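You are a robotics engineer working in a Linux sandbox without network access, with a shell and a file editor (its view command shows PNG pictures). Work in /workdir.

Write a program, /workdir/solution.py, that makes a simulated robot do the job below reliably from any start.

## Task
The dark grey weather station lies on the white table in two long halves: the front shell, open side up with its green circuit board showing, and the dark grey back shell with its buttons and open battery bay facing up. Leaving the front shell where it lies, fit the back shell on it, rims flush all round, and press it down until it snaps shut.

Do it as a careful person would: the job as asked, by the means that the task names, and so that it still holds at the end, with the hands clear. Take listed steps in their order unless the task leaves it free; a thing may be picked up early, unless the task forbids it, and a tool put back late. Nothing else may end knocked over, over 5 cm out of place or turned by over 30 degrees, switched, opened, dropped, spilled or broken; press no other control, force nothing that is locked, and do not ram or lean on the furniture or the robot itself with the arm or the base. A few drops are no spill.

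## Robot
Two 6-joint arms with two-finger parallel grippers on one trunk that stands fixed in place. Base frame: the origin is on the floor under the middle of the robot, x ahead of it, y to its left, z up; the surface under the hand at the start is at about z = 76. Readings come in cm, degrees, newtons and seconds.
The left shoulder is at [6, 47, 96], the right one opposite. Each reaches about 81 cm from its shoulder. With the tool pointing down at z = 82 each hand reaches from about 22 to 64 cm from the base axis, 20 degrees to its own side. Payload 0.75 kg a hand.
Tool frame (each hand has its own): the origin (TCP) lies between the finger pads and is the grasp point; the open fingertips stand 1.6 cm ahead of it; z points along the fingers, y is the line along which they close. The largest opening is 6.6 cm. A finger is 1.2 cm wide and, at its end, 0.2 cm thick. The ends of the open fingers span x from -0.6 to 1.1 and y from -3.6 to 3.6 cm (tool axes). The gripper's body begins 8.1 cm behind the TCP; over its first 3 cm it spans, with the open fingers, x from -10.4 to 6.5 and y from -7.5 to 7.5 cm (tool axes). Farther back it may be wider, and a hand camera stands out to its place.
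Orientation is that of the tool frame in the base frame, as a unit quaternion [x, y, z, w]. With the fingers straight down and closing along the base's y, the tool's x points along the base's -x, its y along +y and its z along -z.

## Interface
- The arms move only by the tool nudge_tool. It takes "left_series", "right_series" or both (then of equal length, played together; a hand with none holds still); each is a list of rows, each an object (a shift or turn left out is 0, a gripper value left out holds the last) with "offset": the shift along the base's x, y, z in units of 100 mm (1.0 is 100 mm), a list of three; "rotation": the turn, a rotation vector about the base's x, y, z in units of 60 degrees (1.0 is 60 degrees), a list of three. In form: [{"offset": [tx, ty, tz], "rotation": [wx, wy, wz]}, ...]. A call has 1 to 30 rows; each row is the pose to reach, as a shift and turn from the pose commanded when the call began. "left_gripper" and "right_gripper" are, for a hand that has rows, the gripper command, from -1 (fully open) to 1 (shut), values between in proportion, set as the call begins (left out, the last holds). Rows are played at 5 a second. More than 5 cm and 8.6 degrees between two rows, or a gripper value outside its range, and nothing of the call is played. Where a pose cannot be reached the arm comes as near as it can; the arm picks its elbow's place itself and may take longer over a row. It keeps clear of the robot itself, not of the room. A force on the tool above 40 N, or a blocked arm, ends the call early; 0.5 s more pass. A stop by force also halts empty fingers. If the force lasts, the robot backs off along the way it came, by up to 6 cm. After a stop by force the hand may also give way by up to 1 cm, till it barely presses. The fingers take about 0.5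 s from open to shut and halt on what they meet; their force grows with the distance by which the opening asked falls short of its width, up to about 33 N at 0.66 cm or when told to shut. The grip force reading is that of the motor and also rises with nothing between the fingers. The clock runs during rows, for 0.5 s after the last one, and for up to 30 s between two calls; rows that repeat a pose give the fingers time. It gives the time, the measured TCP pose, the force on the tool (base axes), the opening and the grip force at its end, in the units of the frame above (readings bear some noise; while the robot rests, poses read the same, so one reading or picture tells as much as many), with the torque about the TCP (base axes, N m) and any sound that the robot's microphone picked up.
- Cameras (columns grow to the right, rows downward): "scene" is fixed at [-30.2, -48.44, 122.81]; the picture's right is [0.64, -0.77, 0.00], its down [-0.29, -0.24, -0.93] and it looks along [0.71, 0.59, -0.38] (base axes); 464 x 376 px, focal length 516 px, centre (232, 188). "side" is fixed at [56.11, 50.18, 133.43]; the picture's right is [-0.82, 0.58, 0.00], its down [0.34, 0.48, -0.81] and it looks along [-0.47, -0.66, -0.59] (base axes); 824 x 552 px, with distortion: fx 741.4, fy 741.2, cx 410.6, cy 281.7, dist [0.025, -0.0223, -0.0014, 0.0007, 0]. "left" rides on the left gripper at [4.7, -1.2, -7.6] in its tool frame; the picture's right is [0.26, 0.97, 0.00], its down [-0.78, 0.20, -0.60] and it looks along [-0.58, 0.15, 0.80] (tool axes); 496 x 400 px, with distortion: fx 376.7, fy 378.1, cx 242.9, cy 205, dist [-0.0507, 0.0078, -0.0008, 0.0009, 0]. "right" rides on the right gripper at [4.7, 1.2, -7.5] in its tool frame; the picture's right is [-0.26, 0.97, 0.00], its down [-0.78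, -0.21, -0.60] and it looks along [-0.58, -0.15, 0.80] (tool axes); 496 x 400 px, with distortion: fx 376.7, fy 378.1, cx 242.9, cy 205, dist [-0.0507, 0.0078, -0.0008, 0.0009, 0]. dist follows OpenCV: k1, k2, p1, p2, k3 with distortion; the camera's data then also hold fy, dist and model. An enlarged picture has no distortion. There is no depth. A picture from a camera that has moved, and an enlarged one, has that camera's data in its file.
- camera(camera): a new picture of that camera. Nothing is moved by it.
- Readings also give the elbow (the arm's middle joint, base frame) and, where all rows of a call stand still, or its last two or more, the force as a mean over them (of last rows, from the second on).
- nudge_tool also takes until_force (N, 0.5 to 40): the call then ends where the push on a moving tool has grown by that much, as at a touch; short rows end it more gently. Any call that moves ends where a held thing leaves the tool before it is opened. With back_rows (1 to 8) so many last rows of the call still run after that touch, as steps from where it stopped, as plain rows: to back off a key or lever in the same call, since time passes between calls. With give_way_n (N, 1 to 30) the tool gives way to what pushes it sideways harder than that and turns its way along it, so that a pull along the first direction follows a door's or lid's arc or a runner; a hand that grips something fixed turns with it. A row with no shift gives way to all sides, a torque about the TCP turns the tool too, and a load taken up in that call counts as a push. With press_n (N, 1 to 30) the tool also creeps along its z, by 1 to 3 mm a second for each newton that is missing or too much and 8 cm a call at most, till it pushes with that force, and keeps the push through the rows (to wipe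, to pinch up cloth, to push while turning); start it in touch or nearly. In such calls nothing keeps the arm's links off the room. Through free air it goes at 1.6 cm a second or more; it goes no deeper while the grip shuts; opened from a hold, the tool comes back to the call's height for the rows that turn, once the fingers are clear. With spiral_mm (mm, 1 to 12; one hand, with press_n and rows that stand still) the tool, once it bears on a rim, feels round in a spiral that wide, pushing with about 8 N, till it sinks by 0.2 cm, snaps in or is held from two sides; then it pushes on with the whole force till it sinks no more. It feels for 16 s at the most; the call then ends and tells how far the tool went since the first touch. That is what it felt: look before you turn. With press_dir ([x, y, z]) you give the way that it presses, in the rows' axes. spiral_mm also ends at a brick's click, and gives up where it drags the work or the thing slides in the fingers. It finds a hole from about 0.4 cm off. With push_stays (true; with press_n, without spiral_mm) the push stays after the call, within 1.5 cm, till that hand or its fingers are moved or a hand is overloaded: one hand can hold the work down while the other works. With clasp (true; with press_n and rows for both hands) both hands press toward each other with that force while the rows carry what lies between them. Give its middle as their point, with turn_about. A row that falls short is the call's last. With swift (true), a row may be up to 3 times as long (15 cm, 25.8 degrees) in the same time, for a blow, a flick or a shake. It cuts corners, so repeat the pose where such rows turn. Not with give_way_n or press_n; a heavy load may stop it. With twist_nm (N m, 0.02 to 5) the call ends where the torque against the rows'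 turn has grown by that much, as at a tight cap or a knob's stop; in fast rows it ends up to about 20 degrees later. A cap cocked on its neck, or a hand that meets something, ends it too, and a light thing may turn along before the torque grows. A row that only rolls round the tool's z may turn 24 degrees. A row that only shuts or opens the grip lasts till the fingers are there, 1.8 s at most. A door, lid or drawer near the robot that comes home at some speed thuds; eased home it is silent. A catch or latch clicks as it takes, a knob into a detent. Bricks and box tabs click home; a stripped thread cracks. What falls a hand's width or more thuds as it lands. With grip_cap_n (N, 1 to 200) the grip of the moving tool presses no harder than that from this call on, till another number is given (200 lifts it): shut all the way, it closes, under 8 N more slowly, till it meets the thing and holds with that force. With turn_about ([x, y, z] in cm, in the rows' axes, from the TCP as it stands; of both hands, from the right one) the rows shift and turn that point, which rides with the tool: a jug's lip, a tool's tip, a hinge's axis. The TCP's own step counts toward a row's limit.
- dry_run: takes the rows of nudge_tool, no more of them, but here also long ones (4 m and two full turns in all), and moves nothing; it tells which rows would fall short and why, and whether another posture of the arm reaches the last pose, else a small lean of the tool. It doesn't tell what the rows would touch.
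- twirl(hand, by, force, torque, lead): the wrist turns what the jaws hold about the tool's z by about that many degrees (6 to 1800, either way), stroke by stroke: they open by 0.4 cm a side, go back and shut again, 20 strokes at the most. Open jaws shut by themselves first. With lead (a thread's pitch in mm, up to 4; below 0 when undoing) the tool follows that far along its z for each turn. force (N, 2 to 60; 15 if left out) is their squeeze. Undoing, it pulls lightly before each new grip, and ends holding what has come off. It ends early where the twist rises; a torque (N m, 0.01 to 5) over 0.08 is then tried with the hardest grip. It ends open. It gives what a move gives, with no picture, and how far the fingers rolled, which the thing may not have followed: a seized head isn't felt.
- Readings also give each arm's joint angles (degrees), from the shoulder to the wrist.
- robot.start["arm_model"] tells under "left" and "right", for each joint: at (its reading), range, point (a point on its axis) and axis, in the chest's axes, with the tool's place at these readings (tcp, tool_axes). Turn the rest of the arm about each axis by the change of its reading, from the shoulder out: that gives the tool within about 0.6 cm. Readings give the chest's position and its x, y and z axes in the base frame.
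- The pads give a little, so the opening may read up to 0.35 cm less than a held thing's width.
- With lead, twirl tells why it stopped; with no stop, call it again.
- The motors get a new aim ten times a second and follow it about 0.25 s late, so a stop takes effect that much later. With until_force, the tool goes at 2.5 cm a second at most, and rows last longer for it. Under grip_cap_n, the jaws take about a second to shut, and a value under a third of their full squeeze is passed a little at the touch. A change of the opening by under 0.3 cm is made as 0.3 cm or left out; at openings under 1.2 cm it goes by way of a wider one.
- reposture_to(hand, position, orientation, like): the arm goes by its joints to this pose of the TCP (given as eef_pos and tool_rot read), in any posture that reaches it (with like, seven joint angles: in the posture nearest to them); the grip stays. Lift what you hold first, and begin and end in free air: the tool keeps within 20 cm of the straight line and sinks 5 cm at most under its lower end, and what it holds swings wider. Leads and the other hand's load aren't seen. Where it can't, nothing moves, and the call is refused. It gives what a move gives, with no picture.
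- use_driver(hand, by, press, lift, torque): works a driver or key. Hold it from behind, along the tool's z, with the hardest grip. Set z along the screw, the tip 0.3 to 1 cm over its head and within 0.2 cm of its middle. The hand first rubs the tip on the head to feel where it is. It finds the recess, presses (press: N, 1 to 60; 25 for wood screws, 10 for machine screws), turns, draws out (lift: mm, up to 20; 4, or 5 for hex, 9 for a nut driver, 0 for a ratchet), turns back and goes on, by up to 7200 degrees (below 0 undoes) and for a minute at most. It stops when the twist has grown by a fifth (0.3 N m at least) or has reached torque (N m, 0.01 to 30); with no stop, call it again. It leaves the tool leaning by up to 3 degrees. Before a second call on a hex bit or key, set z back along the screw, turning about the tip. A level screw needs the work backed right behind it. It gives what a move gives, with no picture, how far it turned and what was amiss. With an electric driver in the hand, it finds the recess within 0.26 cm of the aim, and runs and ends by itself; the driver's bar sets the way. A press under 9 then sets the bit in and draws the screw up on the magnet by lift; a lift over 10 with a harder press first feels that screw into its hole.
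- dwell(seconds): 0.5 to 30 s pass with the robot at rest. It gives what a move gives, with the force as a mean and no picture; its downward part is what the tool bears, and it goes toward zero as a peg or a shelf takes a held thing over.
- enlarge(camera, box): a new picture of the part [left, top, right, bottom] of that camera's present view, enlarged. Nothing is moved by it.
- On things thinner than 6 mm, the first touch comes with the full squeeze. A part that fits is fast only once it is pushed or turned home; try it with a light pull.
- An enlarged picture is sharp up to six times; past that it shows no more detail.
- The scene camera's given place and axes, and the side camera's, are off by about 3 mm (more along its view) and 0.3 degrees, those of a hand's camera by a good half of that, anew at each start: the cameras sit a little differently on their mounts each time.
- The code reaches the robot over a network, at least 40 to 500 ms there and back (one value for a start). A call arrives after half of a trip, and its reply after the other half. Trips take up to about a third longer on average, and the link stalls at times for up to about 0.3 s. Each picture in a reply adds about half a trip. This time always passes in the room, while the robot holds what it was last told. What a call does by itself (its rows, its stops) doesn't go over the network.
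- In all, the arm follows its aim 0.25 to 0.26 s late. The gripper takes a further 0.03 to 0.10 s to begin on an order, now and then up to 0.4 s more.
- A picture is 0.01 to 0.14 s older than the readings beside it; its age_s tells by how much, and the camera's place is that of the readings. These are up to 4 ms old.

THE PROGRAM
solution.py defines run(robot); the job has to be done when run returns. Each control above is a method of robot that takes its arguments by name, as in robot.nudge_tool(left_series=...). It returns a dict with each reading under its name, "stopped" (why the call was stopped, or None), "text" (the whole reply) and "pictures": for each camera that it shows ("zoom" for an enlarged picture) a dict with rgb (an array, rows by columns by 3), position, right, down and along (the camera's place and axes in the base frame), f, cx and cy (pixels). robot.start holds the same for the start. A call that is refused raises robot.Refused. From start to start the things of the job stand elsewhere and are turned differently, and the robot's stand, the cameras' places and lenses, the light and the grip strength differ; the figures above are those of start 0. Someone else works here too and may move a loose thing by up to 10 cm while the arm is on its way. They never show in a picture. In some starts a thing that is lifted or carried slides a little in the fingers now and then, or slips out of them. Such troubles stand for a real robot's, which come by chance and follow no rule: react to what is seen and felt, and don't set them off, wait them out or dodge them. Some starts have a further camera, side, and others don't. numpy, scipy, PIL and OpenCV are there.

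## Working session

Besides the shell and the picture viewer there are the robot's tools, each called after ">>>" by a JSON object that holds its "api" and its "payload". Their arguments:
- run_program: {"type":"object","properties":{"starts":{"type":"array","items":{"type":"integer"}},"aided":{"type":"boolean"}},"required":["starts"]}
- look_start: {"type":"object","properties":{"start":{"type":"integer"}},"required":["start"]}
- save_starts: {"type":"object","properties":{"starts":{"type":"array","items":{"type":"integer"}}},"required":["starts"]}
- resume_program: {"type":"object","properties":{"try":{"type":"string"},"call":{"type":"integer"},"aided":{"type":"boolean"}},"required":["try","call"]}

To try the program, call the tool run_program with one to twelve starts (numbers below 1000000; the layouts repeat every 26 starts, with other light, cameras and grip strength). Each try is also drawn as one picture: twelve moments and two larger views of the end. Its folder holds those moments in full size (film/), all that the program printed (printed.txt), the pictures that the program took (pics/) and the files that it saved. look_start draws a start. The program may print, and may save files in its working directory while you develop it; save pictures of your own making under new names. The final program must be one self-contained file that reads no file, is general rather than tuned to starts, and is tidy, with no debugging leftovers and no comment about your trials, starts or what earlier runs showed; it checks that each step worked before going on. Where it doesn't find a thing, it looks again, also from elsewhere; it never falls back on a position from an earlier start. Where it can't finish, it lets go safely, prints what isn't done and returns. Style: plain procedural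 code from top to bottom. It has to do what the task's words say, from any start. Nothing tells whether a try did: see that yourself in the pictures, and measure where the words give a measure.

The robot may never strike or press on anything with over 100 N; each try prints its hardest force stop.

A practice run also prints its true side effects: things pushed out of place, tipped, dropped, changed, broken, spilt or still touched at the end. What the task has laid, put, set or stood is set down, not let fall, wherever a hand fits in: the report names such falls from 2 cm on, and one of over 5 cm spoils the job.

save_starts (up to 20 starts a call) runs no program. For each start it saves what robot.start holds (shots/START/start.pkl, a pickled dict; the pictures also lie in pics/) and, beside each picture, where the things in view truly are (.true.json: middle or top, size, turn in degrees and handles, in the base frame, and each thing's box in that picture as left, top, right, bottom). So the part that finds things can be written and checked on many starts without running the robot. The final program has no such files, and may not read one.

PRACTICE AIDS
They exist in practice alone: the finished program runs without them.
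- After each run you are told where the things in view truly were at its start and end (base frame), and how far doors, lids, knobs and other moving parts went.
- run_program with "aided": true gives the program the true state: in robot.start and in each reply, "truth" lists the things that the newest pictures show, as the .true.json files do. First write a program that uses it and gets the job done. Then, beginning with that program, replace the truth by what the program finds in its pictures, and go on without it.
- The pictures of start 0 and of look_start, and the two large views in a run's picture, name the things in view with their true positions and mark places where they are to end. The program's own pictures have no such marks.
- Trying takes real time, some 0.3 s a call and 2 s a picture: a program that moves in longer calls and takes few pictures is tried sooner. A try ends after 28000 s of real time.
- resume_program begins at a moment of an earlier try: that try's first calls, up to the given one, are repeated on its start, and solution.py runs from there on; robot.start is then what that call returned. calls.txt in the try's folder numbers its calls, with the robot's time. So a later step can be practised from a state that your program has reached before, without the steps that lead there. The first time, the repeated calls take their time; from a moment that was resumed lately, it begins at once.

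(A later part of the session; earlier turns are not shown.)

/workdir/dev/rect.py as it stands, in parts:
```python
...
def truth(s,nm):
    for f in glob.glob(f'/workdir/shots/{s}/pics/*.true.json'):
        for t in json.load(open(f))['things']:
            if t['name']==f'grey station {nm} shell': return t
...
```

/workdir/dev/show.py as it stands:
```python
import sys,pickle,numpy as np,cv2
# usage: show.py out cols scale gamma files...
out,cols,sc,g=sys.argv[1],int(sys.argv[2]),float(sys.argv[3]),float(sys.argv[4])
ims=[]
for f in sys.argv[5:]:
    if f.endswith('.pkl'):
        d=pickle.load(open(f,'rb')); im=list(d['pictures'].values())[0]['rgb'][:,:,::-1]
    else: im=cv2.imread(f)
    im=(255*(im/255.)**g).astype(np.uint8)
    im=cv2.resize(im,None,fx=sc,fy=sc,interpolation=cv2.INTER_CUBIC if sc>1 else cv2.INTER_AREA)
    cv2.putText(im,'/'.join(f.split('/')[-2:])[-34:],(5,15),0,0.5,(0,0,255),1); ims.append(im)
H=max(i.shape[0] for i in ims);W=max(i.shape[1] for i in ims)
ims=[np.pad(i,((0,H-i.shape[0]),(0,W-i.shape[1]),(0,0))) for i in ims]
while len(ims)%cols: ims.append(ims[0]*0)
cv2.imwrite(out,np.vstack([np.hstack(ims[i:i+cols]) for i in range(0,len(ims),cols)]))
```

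View /workdir/v1.png

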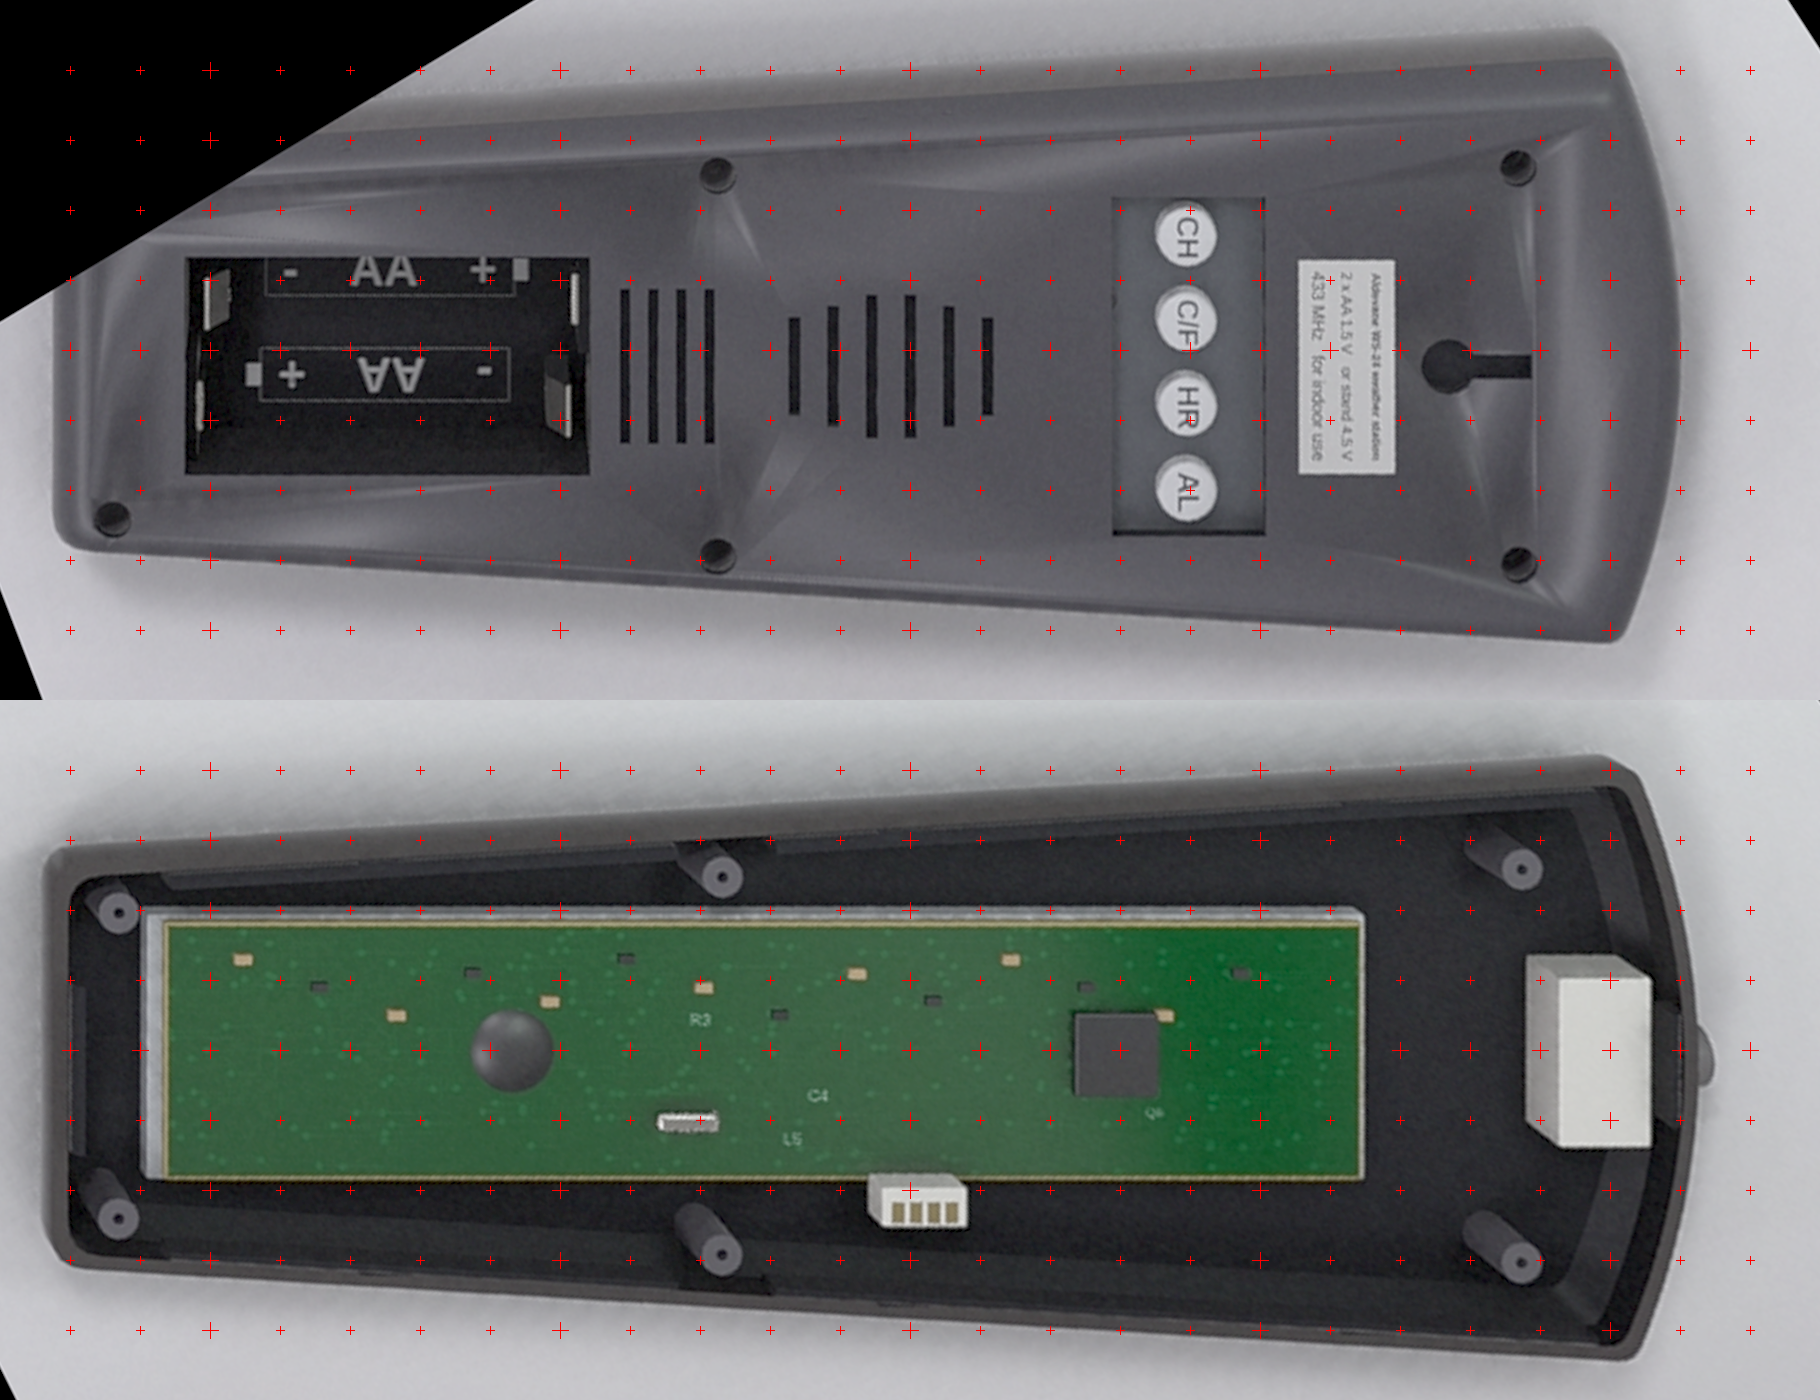

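View /workdir/v2.png

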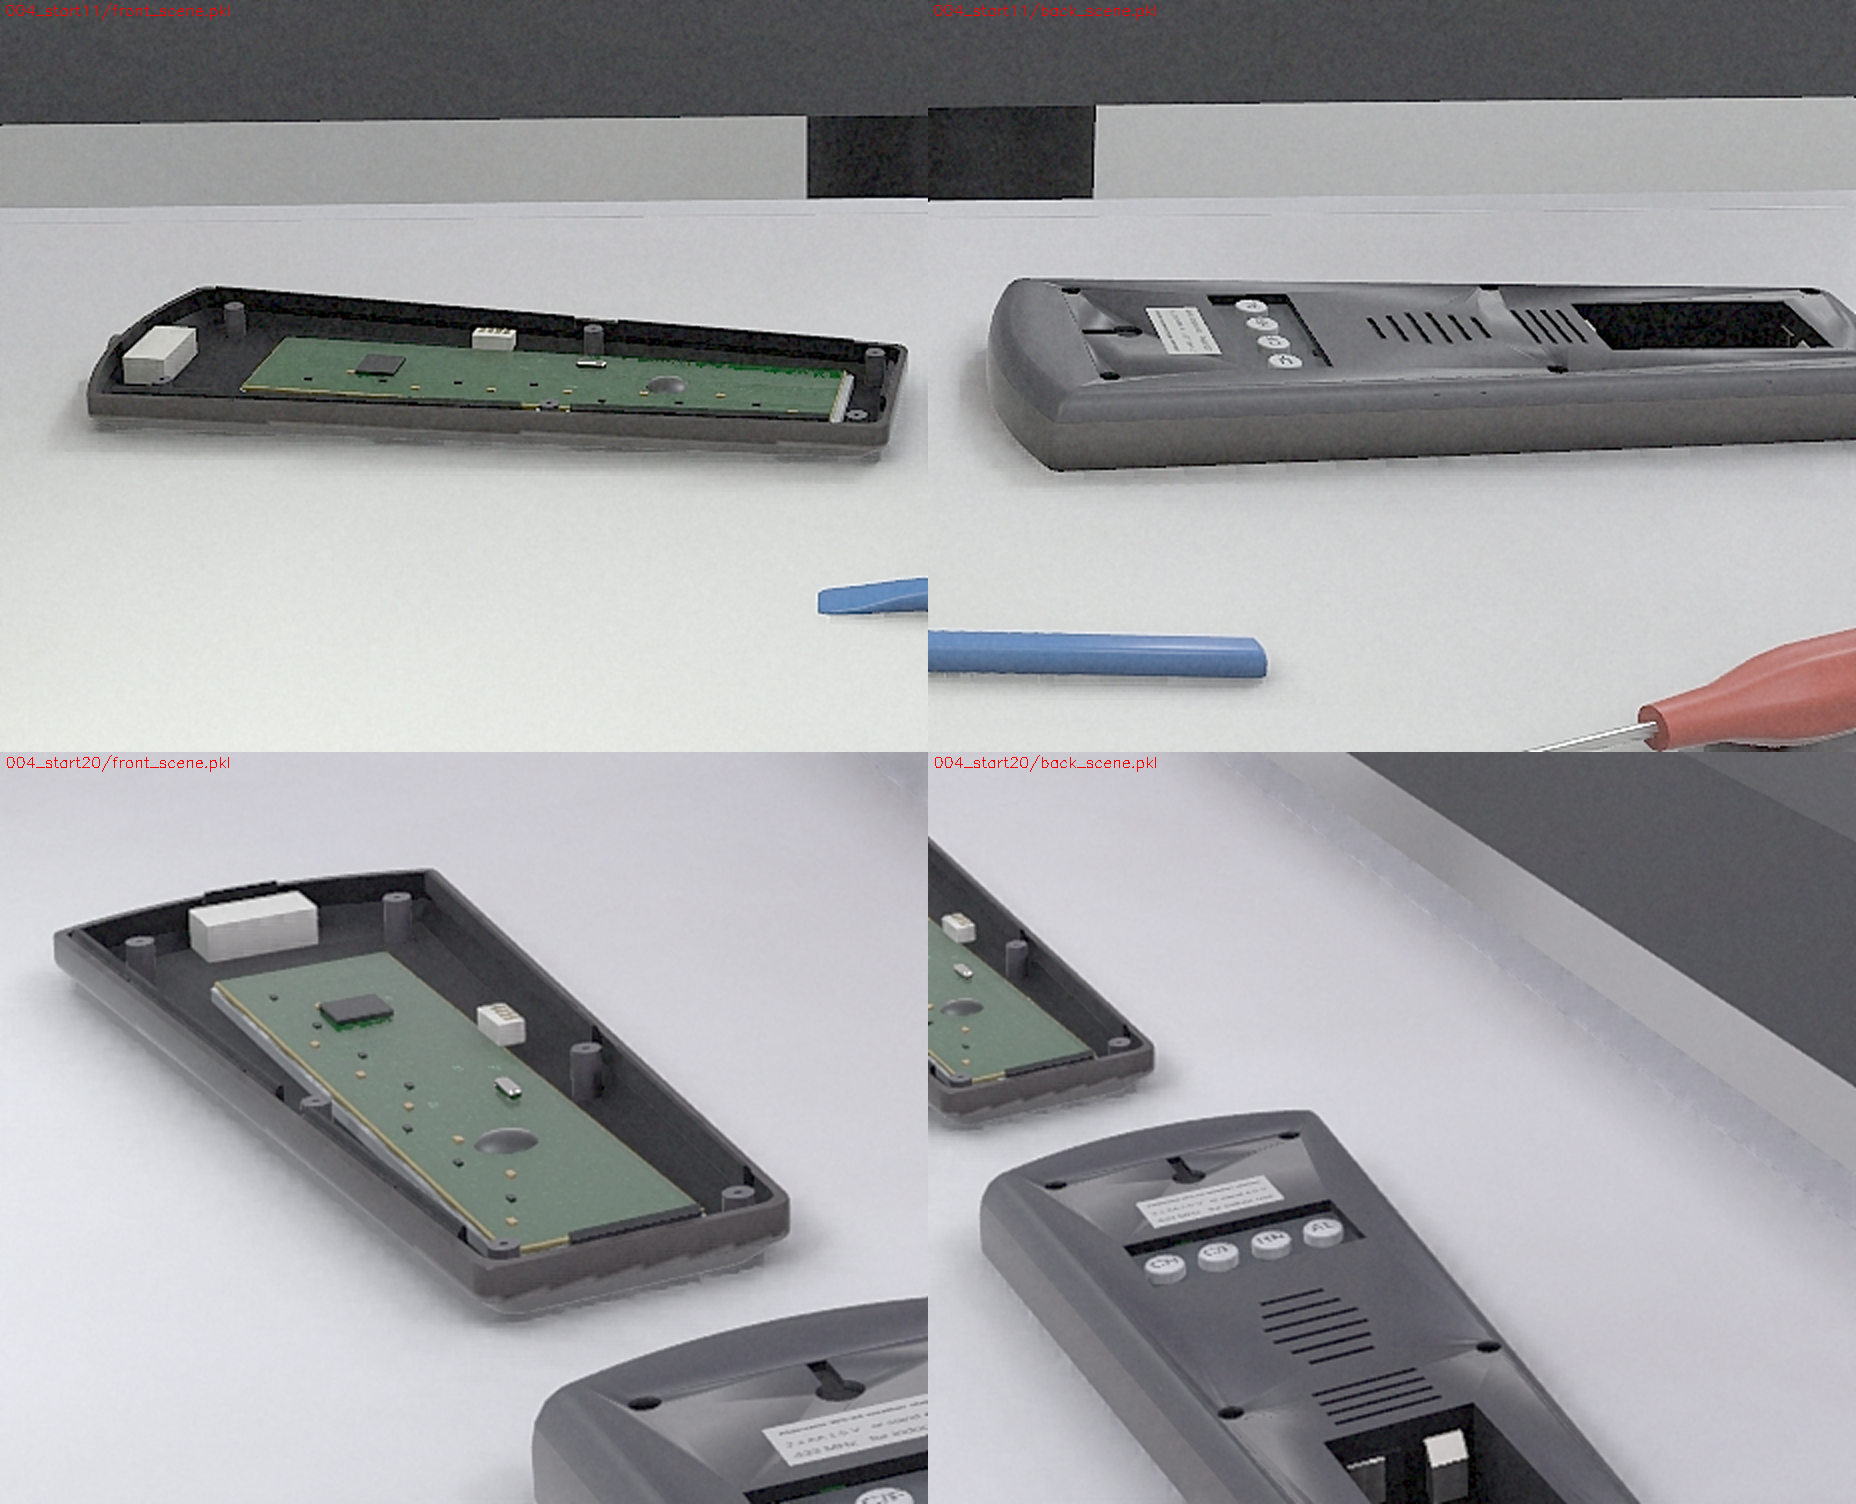

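```bash
cd /workdir; cat > dev/vis0.py <<'E'
import numpy as np, cv2
from scipy.spatial.transform import Rotation as Rot
def frame(R, p):
    T = np.eye(4); T[:3, :3] = R; T[:3, 3] = p; return T
def rv(v): return Rot.from_rotvec(np.radians(np.array(v, float))).as_matrix()
inv = np.linalg.inv
def apply(T, P): return P @ T[:3, :3].T + T[:3, 3]
def view_of(p):
    R = Rot.from_matrix(np.array([p['right'], p['down'], p['along']], float).T).as_matrix()
    g = cv2.cvtColor(np.ascontiguousarray(p['rgb']), cv2.COLOR_RGB2GRAY).astype(np.float32)
    return dict(T=frame(R, p['position']), f=np.array([p['f'], p.get('fy', p['f'])]), c=np.array([p['cx'], p['cy']]),
                dist=np.array(p.get('dist', np.zeros(5)), float), gray=cv2.GaussianBlur(g, (0, 0), 0.7), rgb=p['rgb'])
def project(v, C):
    z = np.maximum(C[..., 2], 0.5); x = C[..., 0] / z; y = C[..., 1] / z
    k1, k2, p1, p2, k3 = v['dist']; r2 = np.minimum(x * x + y * y, 1.5); k = 1 + r2 * (k1 + r2 * (k2 + r2 * k3))
    return np.stack([x * k + 2 * p1 * x * y + p2 * (r2 + 2 * x * x), y * k + p1 * (r2 + 2 * y * y) + 2 * p2 * x * y], -1) * v['f'] + v['c'] + PIX
PIX = -0.5
def sample(img, u):
    return cv2.remap(img, u[..., 0].astype(np.float32), u[..., 1].astype(np.float32), cv2.INTER_LINEAR, borderMode=cv2.BORDER_REPLICATE)
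def rect(x0, x1, y0, y1, z): return np.array([[x0, y0, z], [x1, y0, z], [x1, y1, z], [x0, y1, z]], float)
def disc(x, y, r, z):
    a = np.linspace(0, 2 * np.pi, 12, endpoint=False); return np.stack([x + r * np.cos(a), y + r * np.sin(a), 0 * a + z], 1)
def ring(q, inset, z):
    x0, x1 = -11.75, 11.75
    a = np.radians([180, 157, 135, 114, 94]); b = np.radians([94, 70, 47, 24])
    h = np.vstack([np.stack([x0 + q['r0'] * (1 + np.cos(a)), q['w0'] + q['r0'] * (np.sin(a) - 1)], 1),
                   np.stack([q['xc'] + q['r1'] * np.cos(b), q['w1'] + q['r1'] * (np.sin(b) - 1)], 1)])
    t = np.array([.8, .6, .4, .2, 0]); e = h[-1]
    h = np.vstack([h, np.stack([x1 - (x1 - e[0]) * (t ** 2 * (1 - q['c4']) + q['c4'] * t ** 4), e[1] * t], 1)])
    w = np.where(h[:, 0] < 0, q['w0'], q['w1'])
    h = np.stack([h[:, 0] - inset * np.sign(h[:, 0]), h[:, 1] * (1 - inset / w)], 1)
    h = np.vstack([h, h[-2::-1] * [1, -1]])
    return np.c_[h, np.full(len(h), z)]
Q = dict(r0=.45, w0=2.88, r1=.35, xc=10.45, w1=4.25, c4=0.0, H=1.9, ra=.75, rb=.75,
  bx0=-9.79, bx1=-4.02, by=1.55, ga=-3.52, gda=.4, gb=-1.1, gdb=.55, h1x=-10.84, h1y=2.2, h2x=-2.2, h2y=2.71, h3x=9.24, h3y=2.83, hr=.25, hz=0., 
  btx=4.5, bty=1.2, btr=.42, btz=1.8, lx0=6.09, lx1=7.48, ly=1.53, kx=8.25, kr=.38,
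  F=1.2, fa=.4, fb=.45, px0=-10.2, px1=7.2, py=1.87, pz=.6, qx0=-10.3, qx1=7.2, qy=1.9, qz=.3, sx0=9.76, sx1=11.06, sy=1.2, sz0=.3, sz1=1.2,
  cx0=.1, cx1=1.3, cy0=-2.3, cy1=-1.7, cz0=.6, cz1=1.1, poz=1.2, por=.29, icx=3.7, icr=.6, icz=.7, obx=-5., obr=.58, obz=.62)
def back_model(q):
    H = q['H']; a = np.radians([0, 22.5, 45, 67.5, 90])
    body = np.vstack([ring(q, 0, 0)] + [ring(q, q['ra'] * (1 - np.cos(t)), H - q['rb'] * (1 - np.sin(t))) for t in a])
    m = [('body', body), ('dark', rect(q['bx0'], q['bx1'], -q['by'], q['by'], H)), ('light', rect(q['lx0'], q['lx1'], -q['ly'], q['ly'], H))]
    m += [('line', np.array([[q['ga'] + i * q['gda'], y, H] for y in (-.9, .9)])) for i in range(4)]
    m += [('line', np.array([[q['gb'] + i * q['gdb'], y, H] for y in (-.55, .55)])) for i in range(6)]
    m += [('dark', disc(q[k + 'x'], s * q[k + 'y'], q['hr'], H - q['hz'])) for k in ('h1', 'h2', 'h3') for s in (-1, 1)]
    m += [('light', np.vstack([disc(q['btx'], s * q['bty'], q['btr'], q['btz'] - d) for d in (0, .2)])) for s in (-1.5, -.5, .5, 1.5)]
    m += [('dark', disc(q['kx'], 0, q['kr'], H))]
    return m
def front_model(q):
    a = np.radians([0, 45, 90])
    body = np.vstack([ring(q, 0, q['F'])] + [ring(q, q['fa'] * (1 - np.cos(t)), q['fb'] * (1 - np.sin(t))) for t in a])
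    m = [('rim', body), ('light', np.vstack([rect(q['px0'], q['px1'], -q['py'], q['py'], q['pz']), rect(q['qx0'], q['qx1'], -q['qy'], q['qy'], q['qz'])]))]
    m += [('light', np.vstack([rect(q['sx0'], q['sx1'], -q['sy'], q['sy'], q[z]) for z in ('sz0', 'sz1')]))]
    m += [('light', np.vstack([rect(q['cx0'], q['cx1'], q['cy0'], q['cy1'], q[z]) for z in ('cz0', 'cz1')]))]
    m += [('light', disc(q[k + 'x'], s * q[k + 'y'], q['por'], q['poz'])) for k in ('h1', 'h2', 'h3') for s in (-1, 1)]
    m += [('dark', rect(q['icx'] - q['icr'], q['icx'] + q['icr'], -q['icr'], q['icr'], q['icz'])), ('dark', disc(q['obx'], 0, q['obr'], q['obz']))]
    return m
def contour(v, model, T, q, gap=4):
    """sample points of model (pose T in camera)"""
    out = []; base = 0; eye = inv(T)[:3, 3]
    for k, (kind, P) in enumerate(model):
        u = project(v, apply(T, P))
        i = np.array([0, 1]) if kind == 'line' else cv2.convexHull(u.astype(np.float32), returnPoints=False).ravel()
        j = np.roll(i, -1)
        if kind == 'line': i, j = i[:1], j[:1]
        d = u[j] - u[i]; L = np.hypot(*d.T) + 1e-9; s = np.r_[0, np.cumsum(L)]
        n = int(min(400, max(2, s[-1] / gap))); t = (np.arange(n) + .5) * s[-1] / n
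        e = np.searchsorted(s, t) - 1; lam = (t - s[e]) / L[e]
        nrm = np.stack([d[e, 1], -d[e, 0]], 1) / L[e, None]
        X = P[i[e]] * (1 - lam[:, None]) + P[j[e]] * lam[:, None]
        ok = np.ones(n, bool)
        if kind == 'rim': ok = X[:, 2] > q['F'] - 0.01
        elif model[0][0] == 'rim':
            s = (q['F'] + .2 - X[:, 2]) / (eye[2] - X[:, 2]); Y = X + s[:, None] * (eye - X)
            ok = (np.abs(Y[:, 1]) < 3.4 + 0.062 * Y[:, 0]) & (np.abs(Y[:, 0]) < 11.4)
        sg = {'light': -1, 'line': 0}.get(kind, 1)
        out.append(np.c_[X, nrm, np.full(n, sg), base + i[e], base + j[e], lam, np.full(n, k)][ok]); base += len(P)
    return np.vstack(out)
def match(v, S, T, reach):
    u = project(v, apply(T, S[:, :3])); n = S[:, 3:5]; H, W = v['gray'].shape
    t = np.arange(-2 * reach - 2, 2 * reach + 3) / 2; tg = n[:, ::-1] * [1, -1]
    pr = sum(sample(v['gray'], u[:, None] + t[None, :, None] * n[:, None] + a * tg[:, None]) for a in (-1, 0, 1)) / 3
    g = np.where(S[:, 5:6] == 0, pr[:, 4:] + pr[:, :-4] - 2 * pr[:, 2:-2], (pr[:, 3:-1] - pr[:, 1:-3]) * S[:, 5:6]); t = t[2:-2]
    peak = np.zeros_like(g); peak[:, 1:-1] = (g[:, 1:-1] >= g[:, 2:]) & (g[:, 1:-1] > g[:, :-2])
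    k = np.clip(np.argmax(peak * np.sqrt(np.maximum(g, 0)) * np.exp(-0.5 * (t / reach) ** 2), 1), 1, len(t) - 2); r = np.arange(len(k))
    a, b, c = g[r, k - 1], g[r, k], g[r, k + 1]
    off = t[k] + 0.25 * (a - c) / np.minimum(a - 2 * b + c, -1e-6)
    seen = (u[:, 0] > 3) & (u[:, 0] < W - 4) & (u[:, 1] > 3) & (u[:, 1] < H - 4)
    if 'mask' in v: seen &= sample(v['mask'], u[None])[0] == 0
    w = seen * peak[r, k] * np.clip((b - 2) / 8, 0, 1)
    return u + np.where(w > 0, off, 0)[:, None] * n, w, seen
def jac(v, S, T):
    C = apply(T, S[:, :3]); n = S[:, 3:5] * v['f']
    g = np.c_[n, -(n * C[:, :2]).sum(1) / C[:, 2]] / C[:, 2:] @ T[:3, :3]
    return np.c_[g, np.cross(S[:, :3], g)]
def step(T, d): return T @ frame(Rot.from_rotvec(d[3:]).as_matrix(), d[:3])
def fit(v, model, T, q, reaches=(12, 8, 6, 4, 3, 2, 2), prior=(1, 1, 1, .05, .05, .1)):
    for reach in reaches:
        S = contour(v, model, T, q); e, w, seen = match(v, S, T, reach)
        for it in range(4):
            r = ((e - project(v, apply(T, S[:, :3]))) * S[:, 3:5]).sum(1); J = jac(v, S, T)
            k = w / (1 + (r / (reach * (0.5 if it < 2 else 0.2))) ** 2) ** (1 if it < 3 else 2)
            T = step(T, np.linalg.solve(J.T @ (k[:, None] * J) + np.diag(reach ** 2 / np.array(prior) ** 2), J.T @ (k * r)))
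    r = ((e - project(v, apply(T, S[:, :3]))) * S[:, 3:5]).sum(1)
    return T, ((w > 0.2) & (np.abs(r) < 1)).sum() / max(seen.sum(), 1), (S, e, w, r, seen)
def draw(v, T, info, sc=2, g=.6):
    S, e, w, r, seen = info
    im = cv2.resize((255 * (v['rgb'][:, :, ::-1] / 255.) ** g).astype(np.uint8), None, fx=sc, fy=sc, interpolation=cv2.INTER_CUBIC)
    for u, ww, rr, s in zip(project(v, apply(T, S[:, :3])), w, r, seen):
        if s: cv2.circle(im, tuple(np.round(((u + .5) * sc - .5) * 8).astype(int)), 8, (0, 255, 0) if ww > .2 and abs(rr) < 1 else (0, 0, 255), -1, cv2.LINE_AA, 3)
    return im
E
cat > dev/ba.py <<'E'
import sys,glob,pickle,re; sys.path.insert(0,'dev')
from vis0 import *
from rect import truth
from scipy.optimize import least_squares
def Ttrue(s,nm):
    t=truth(s,nm); T=frame(rv([0,0,t['yaw']]),[*t['centre'][:2],76.0])
    if nm=='back': T=T@frame(rv([-1,0,0]),[0,0,.08])
    return T
items=[]
for f in sorted(glob.glob('runs/004_*/*.pkl'))+['runs/003_start0/%s.pkl'%k for k in ('side_front','side_back','scene_front','scene_back')]:
    s=int(re.search(r'start(\d+)',f)[1]); nm='front' if 'front' in f else 'back'
    v=view_of(pickle.load(open(f,'rb'))['pictures']['zoom'])
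    T0=inv(v['T'])@Ttrue(s,nm); M=(front_model if nm=='front' else back_model)(Q); best=None
    for dx in (-.5,0,.5):
        for dy in (-.5,0,.5):
            T=T0.copy(); T[:2,3]+=[dx,dy]
            r=fit(v,M,T,Q,reaches=(12,8,5,3,2),prior=(.5,.5,.5,.005,.005,.02))
            if best is None or r[1]>best[1]: best=r
    items.append([f,nm,v,best[0],T0,best[1]])
print([round(i[5],2) for i in items])
items=[i for i in items if i[5]>.3]
keys=list(Q); q=dict(Q); x0=np.array([Q[k] for k in keys])
MOD=dict(front=front_model,back=back_model)
for it,reach in enumerate((6,6,4,4,3,3,2,2,2,2)):
    N=len(keys); A=np.zeros((N+6*len(items),)*2); b=np.zeros(len(A)); sc=[]
    dP={nm:np.array([(np.vstack([p for _,p in MOD[nm]({**q,k:q[k]+1e-4})])-np.vstack([p for _,p in MOD[nm](q)]))/1e-4 for k in keys]) for nm in MOD}
    for n,(f,nm,v,T,T0,_) in enumerate(items):
        S=contour(v,MOD[nm](q),T,q,3); e,w,seen=match(v,S,T,reach)
        r=((e-project(v,apply(T,S[:,:3])))*S[:,3:5]).sum(1); J=jac(v,S,T)
        D=dP[nm][:,S[:,6].astype(int)]*(1-S[:,8:9])+dP[nm][:,S[:,7].astype(int)]*S[:,8:9]
        Js=(D*J[None,:,:3]).sum(2).T
        k=w/(1+(r/(reach*.3))**2); JJ=np.c_[Js,J]; idx=np.r_[0:N,N+6*n:N+6*n+6]
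        A[np.ix_(idx,idx)]+=JJ.T@(k[:,None]*JJ); b[idx]+=JJ.T@(k*r)
        E=inv(T)@T0; d=np.r_[E[:3,3],Rot.from_matrix(E[:3,:3]).as_rotvec()]; W=np.diag(4/np.array([.6,.6,.6,.006,.006,.008])**2); ii=idx[N:]
        A[np.ix_(ii,ii)]+=W; b[ii]+=W@d
        sc.append(((w>.2)&(abs(r)<1)).sum()/seen.sum())
    A[:N,:N]+=np.eye(N)*100; b[:N]+=100*(x0-np.array([q[k] for k in keys]))
    d=np.linalg.solve(A,b)
    for i,k in enumerate(keys): q[k]+=d[i]
    for n,i in enumerate(items): i[3]=step(i[3],d[N+6*n:N+6*n+6])
print(np.round(sc,2)); print({k:round(float(x),3) for k,x in q.items()})
pickle.dump(q,open('dev/q.pkl','wb'))
for nm in ('front','back'):
    E=np.array([np.r_[(inv(i[4])@i[3])[:3,3],np.degrees(Rot.from_matrix((inv(i[4])@i[3])[:3,:3]).as_rotvec())] for i in items if i[1]==nm]); print(nm,E.mean(0).round(2),E.std(0).round(2))
ims=[]
for f,nm,v,T,T0,_ in items:
    if 'side' in f and ('start20' in f or 'start0' in f):
        T,s,info=fit(v,MOD[nm](q),T,q,(2,2)); ims.append(draw(v,T,info,1.1))
cv2.imwrite('v1.png',np.vstack([np.hstack(ims[:2]),np.hstack(ims[2:4])]))
E
time python3 dev/ba.py
```

```text
[np.float64(0.93), np.float64(0.8), np.float64(0.82), np.float64(0.74), np.float64(0.93), np.float64(0.93), np.float64(0.63), np.float64(0.79), np.float64(0.91), np.float64(0.81), np.float64(0.63), np.float64(0.7), np.float64(0.93), np.float64(0.81), np.float64(0.65), np.float64(0.71), np.float64(0.93), np.float64(0.82), np.float64(0.66), np.float64(0.73), np.float64(0.94), np.float64(0.86), np.float64(0.75), np.float64(0.81), np.float64(0.92), np.float64(0.85), np.float64(0.61), np.float64(0.72), np.float64(0.93), np.float64(0.87), np.float64(0.69), np.float64(0.72), np.float64(0.73), np.float64(0.71), np.float64(0.66), np.float64(0.89)]
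[0.95 0.92 0.91 0.89 0.97 0.98 0.9  0.93 0.96 0.93 0.92 0.91 0.94 0.93
 0.9  0.92 0.96 0.92 0.92 0.75 0.97 0.87 0.92 0.91 0.94 0.96 0.92 0.89
 0.95 0.96 0.77 0.8  0.93 0.88 0.96 0.96]
{'r0': 0.482, 'w0': 2.926, 'r1': 0.3, 'xc': 10.66, 'w1': 4.222, 'c4': -0.015, 'H': 1.903, 'ra': 0.566, 'rb': 1.044, 'bx0': -9.814, 'bx1': -4.026, 'by': 1.543, 'ga': -3.502, 'gda': 0.4, 'gb': -1.079, 'gdb': 0.551, 'h1x': -10.822, 'h1y': 2.181, 'h2x': -2.211, 'h2y': 2.694, 'h3x': 9.208, 'h3y': 2.806, 'hr': 0.262, 'hz': 0.004, 'btx': 4.503, 'bty': 1.204, 'btr': 0.366, 'btz': 1.877, 'lx0': 6.071, 'lx1': 7.435, 'ly': 1.51, 'kx': 8.206, 'kr': 0.395, 'F': 1.155, 'fa': 0.4, 'fb': 0.45, 'px0': -10.114, 'px1': 7.235, 'py': 1.864, 'pz': 0.643, 'qx0': -10.196, 'qx1': 7.304, 'qy': 1.961, 'qz': 0.477, 'sx0': 9.815, 'sx1': 11.098, 'sy': 1.194, 'sz0': 0.222, 'sz1': 1.066, 'cx0': 0.106, 'cx1': 1.296, 'cy0': -2.313, 'cy1': -1.771, 'cz0': 0.679, 'cz1': 1.137, 'poz': 1.169, 'por': 0.292, 'icx': 3.615, 'icr': 0.649, 'icz': 0.724, 'obx': -5.015, 'obr': 0.605, 'obz': 0.662}
front [ 0.08 -0.01  0.06 -0.07  0.05  0.17] [0.4  0.38 0.35 0.25 0.24 0.22]
back [ 0.05 -0.08  0.04 -0.15 -0.03  0.02] [0.4  0.21 0.34 0.1  0.19 0.17]
real	0m12.218s
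user	0m15.429s
sys	0m0.343s
```

View /workdir/v1.png

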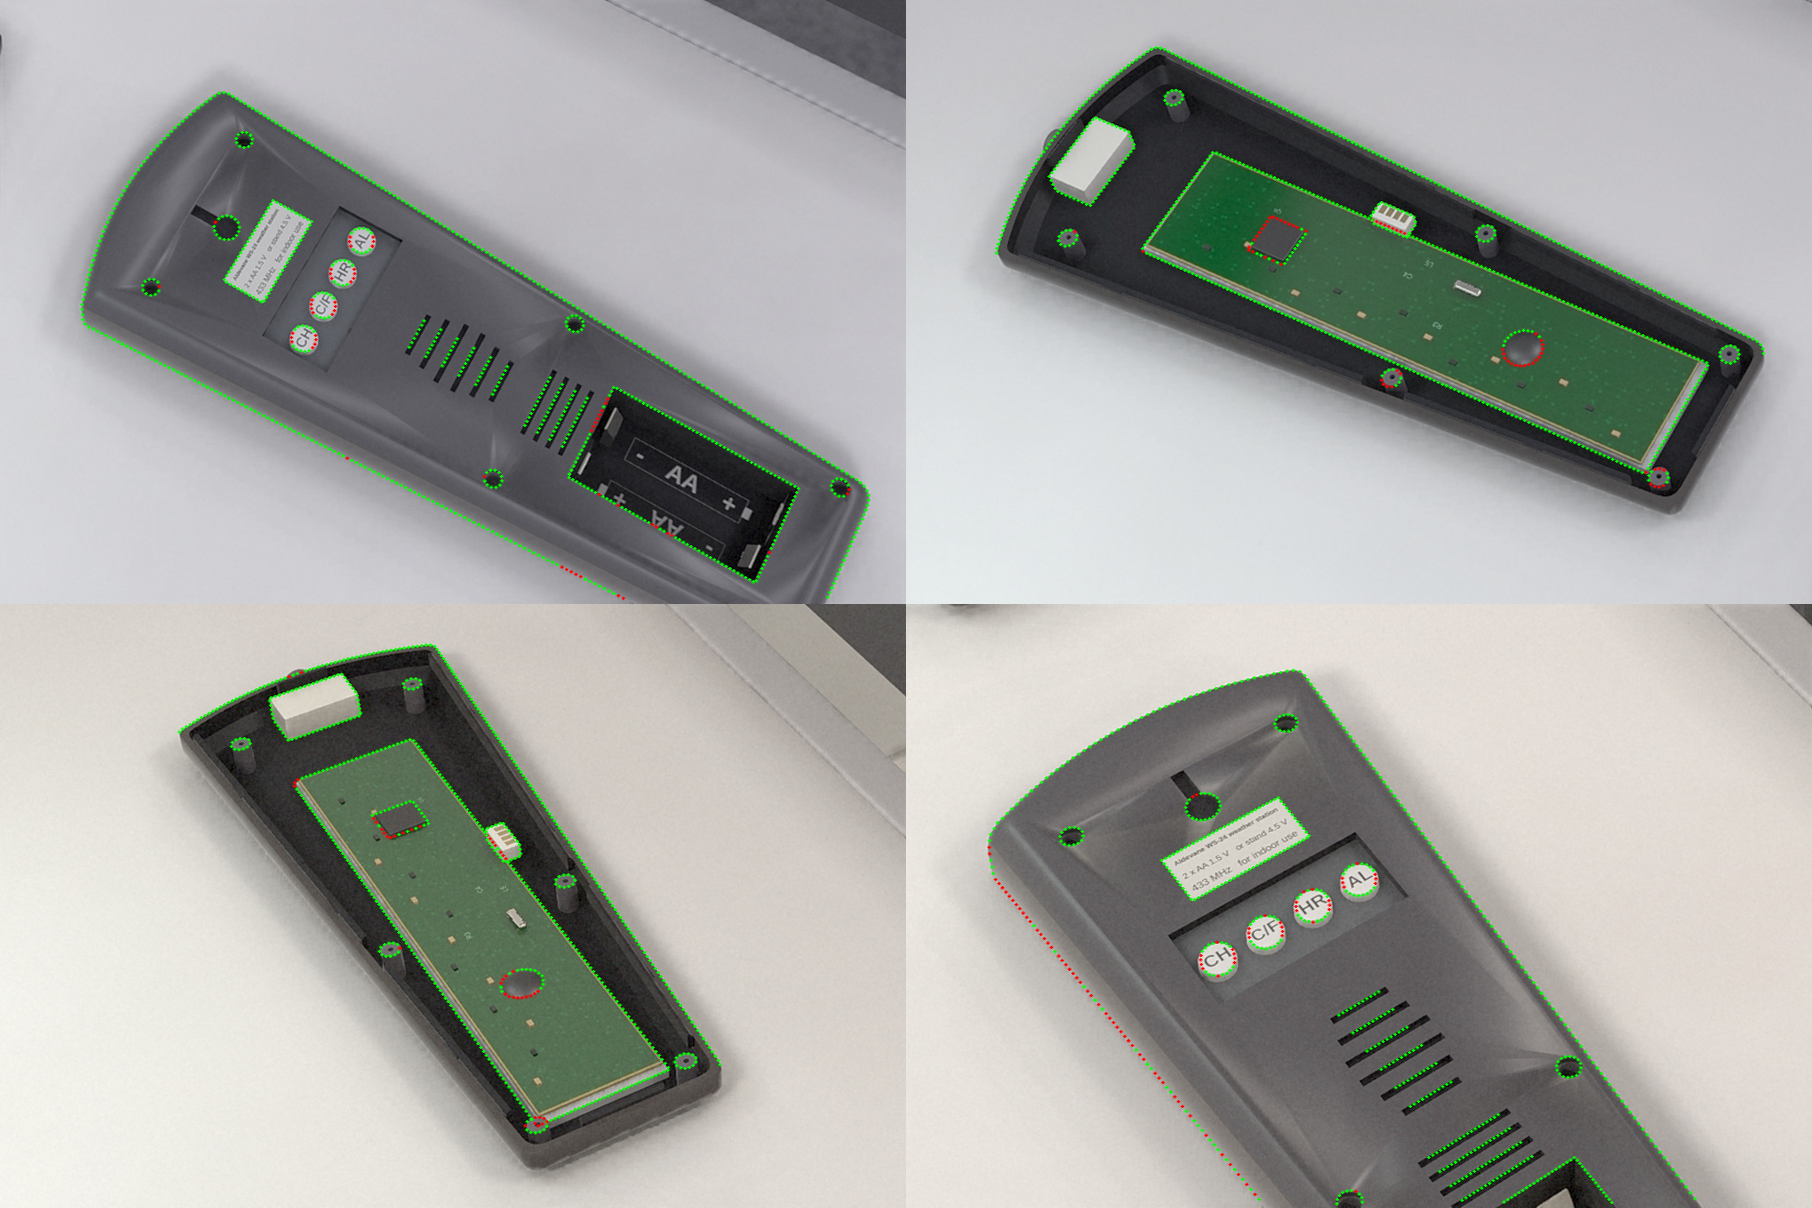

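```bash
cd /workdir; cat > dev/t1.py <<'E'
import sys,glob,pickle,re; sys.path.insert(0,'dev')
from vis0 import *
from rect import truth
np.set_printoptions(precision=2,suppress=True,linewidth=150)
q=pickle.load(open('dev/q.pkl','rb')); q.update(btr=.42,btz=1.85)
def Ttrue(s,nm):
    t=truth(s,nm); T=frame(rv([0,0,t['yaw']]),[*t['centre'][:2],76.0])
    if nm=='back': T=T@frame(rv([-1.1,0,0]),[0,0,.1])
    return T
ims=[]
for k in ('l1','l1z','l1z2','l2','l2z','l3','l3z','r1','r1z'):
    d=pickle.load(open(f'runs/003_start0/{k}.pkl','rb')); v=view_of(list(d['pictures'].values())[0])
    nm='back' if k[0]=='l' else 'front'; h='left' if k[0]=='l' else 'right'; M=(back_model if nm=='back' else front_model)(q)
    Tw=Ttrue(0,nm); T0=inv(v['T'])@Tw; best=None
    for dx in (-2,-1,0,1,2):
        for dy in (-2,-1,0,1,2):
            T=T0.copy(); T[:2,3]+=[dx,dy]
            r=fit(v,M,T,q,reaches=(16,12,8,5,3,2),prior=(1,1,1,.05,.05,.05))
            if best is None or r[1]>best[1]: best=r
    T,s,info=fit(v,M,best[0],q,(3,2,2,2),(1,1,1,.2,.2,.2))
    Hr=frame(Rot.from_quat(d[h+'_tool_rot']).as_matrix(),d[h+'_eef_pos'])
    Ht=Tw@inv(T)@inv(v['T'])@Hr
    print(k,round(s,2),'dp',Ht[:3,3]-Hr[:3,3],'dR',np.degrees(Rot.from_matrix(Ht[:3,:3]@Hr[:3,:3].T).as_rotvec()),d[h+'_joint angles'])
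    if len(k)==2: ims.append(draw(v,T,info,1.4)[:550])
cv2.imwrite('v1.png',np.vstack([np.hstack(ims[:2]),np.hstack(ims[2:4])]))
E
time python3 dev/t1.py
```

```text
Traceback (most recent call last):
  File "/workdir/dev/t1.py", line 21, in <module>
    Hr=frame(Rot.from_quat(d[h+'_tool_rot']).as_matrix(),d[h+'_eef_pos'])
                           ~^^^^^^^^^^^^^^^
KeyError: 'left_tool_rot'

real	0m1.045s
user	0m1.194s
sys	0m0.047s
```

View /workdir/v1.png

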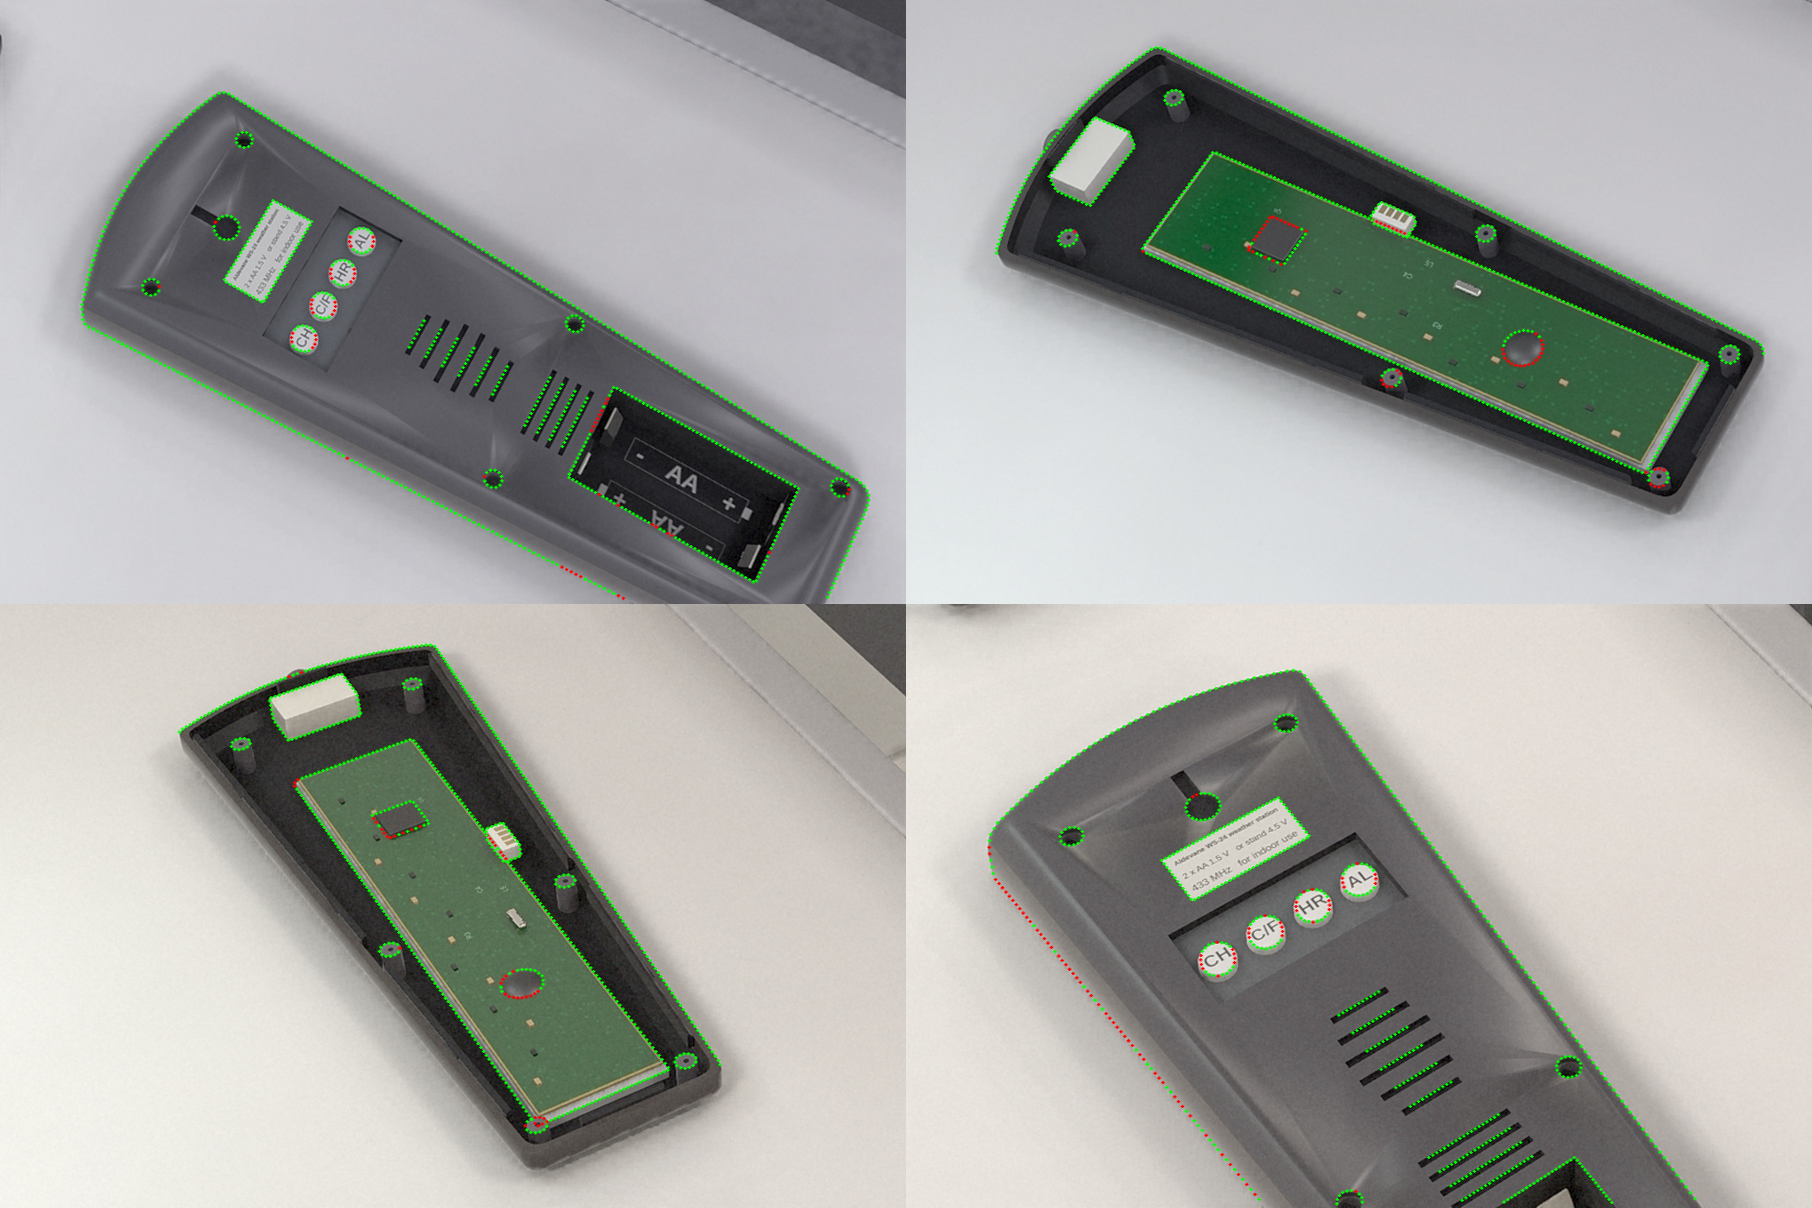

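```bash
cd /workdir; python3 - <<'E'
import re
s=open('dev/t1.py').read()
s=s.replace("Hr=frame(Rot.from_quat(d[h+'_tool_rot']).as_matrix(),d[h+'_eef_pos'])","Hr=v['T']@inv(MOUNT[h])").replace(",d[h+'_joint angles'])",")")
s=s.replace("ims=[]","""ims=[]
MOUNT={}
for h in ('left','right'):
    Ts=[]
    for s in range(26):
        d=pickle.load(open(f'shots/{s}/start.pkl','rb'))
        Ts.append(inv(frame(Rot.from_quat(d[h+'_tool_rot']).as_matrix(),d[h+'_eef_pos']))@view_of(d['pictures'][h])['T'])
    MOUNT[h]=np.mean(Ts,0); print(np.round(MOUNT[h],4).tolist(),np.std(Ts,0)[:3,3],np.std(Ts,0)[:3,:3].max())
""")
open('dev/t1.py','w').write(s)
E
time python3 dev/t1.py; python3 -c "
import pickle;d=pickle.load(open('/workdir/runs/003_start0/l1.pkl','rb'));print(d.keys(),d['text'])"; python3 dev/show.py v2.png 1 0.7 1 v1.png
```

```text
[[0.256, -0.7759, -0.5766, 4.6931], [0.9667, 0.2054, 0.1527, -1.2338], [-0.0, -0.5965, 0.8026, -7.6269], [0.0, 0.0, 0.0, 1.0]] [0.13 0.11 0.02] 0.0014996485604909166
[[-0.2563, -0.7758, -0.5766, 4.7161], [0.9666, -0.2054, -0.1533, 1.2641], [0.0005, -0.5966, 0.8025, -7.6136], [0.0, 0.0, 0.0, 1.0]] [0.05 0.06 0.02] 0.00148497043759554
l1 0.83 dp [-0.21 -0.4   0.27] dR [-0.45  0.19  2.96]
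l1z 0.83 dp [-0.24 -0.45  0.25] dR [-0.33  0.1   2.97]
l1z2 0.93 dp [-0.2  -0.22  0.31] dR [-0.93  0.23  2.9 ]
l2 0.95 dp [-0.24 -0.42  0.45] dR [-0.91 -0.12  3.52]
l2z 0.97 dp [-0.15 -0.34  0.28] dR [-1.45  0.21  3.44]
l3 0.97 dp [-0.19 -0.45  0.27] dR [-1.13  0.09  3.72]
l3z 0.56 dp [-0.21  0.22 -0.02] dR [-1.39 -0.29  3.7 ]
r1 0.76 dp [-0.05  0.53  0.76] dR [ 4.66  2.8  -3.56]
r1z 0.77 dp [-0.07  0.54  0.79] dR [ 4.66  2.73 -3.55]
dict_keys(['stopped', 'text', 'taken', 'truth', 'pictures']) taken
real	0m8.131s
user	0m8.166s
sys	0m0.101s
```

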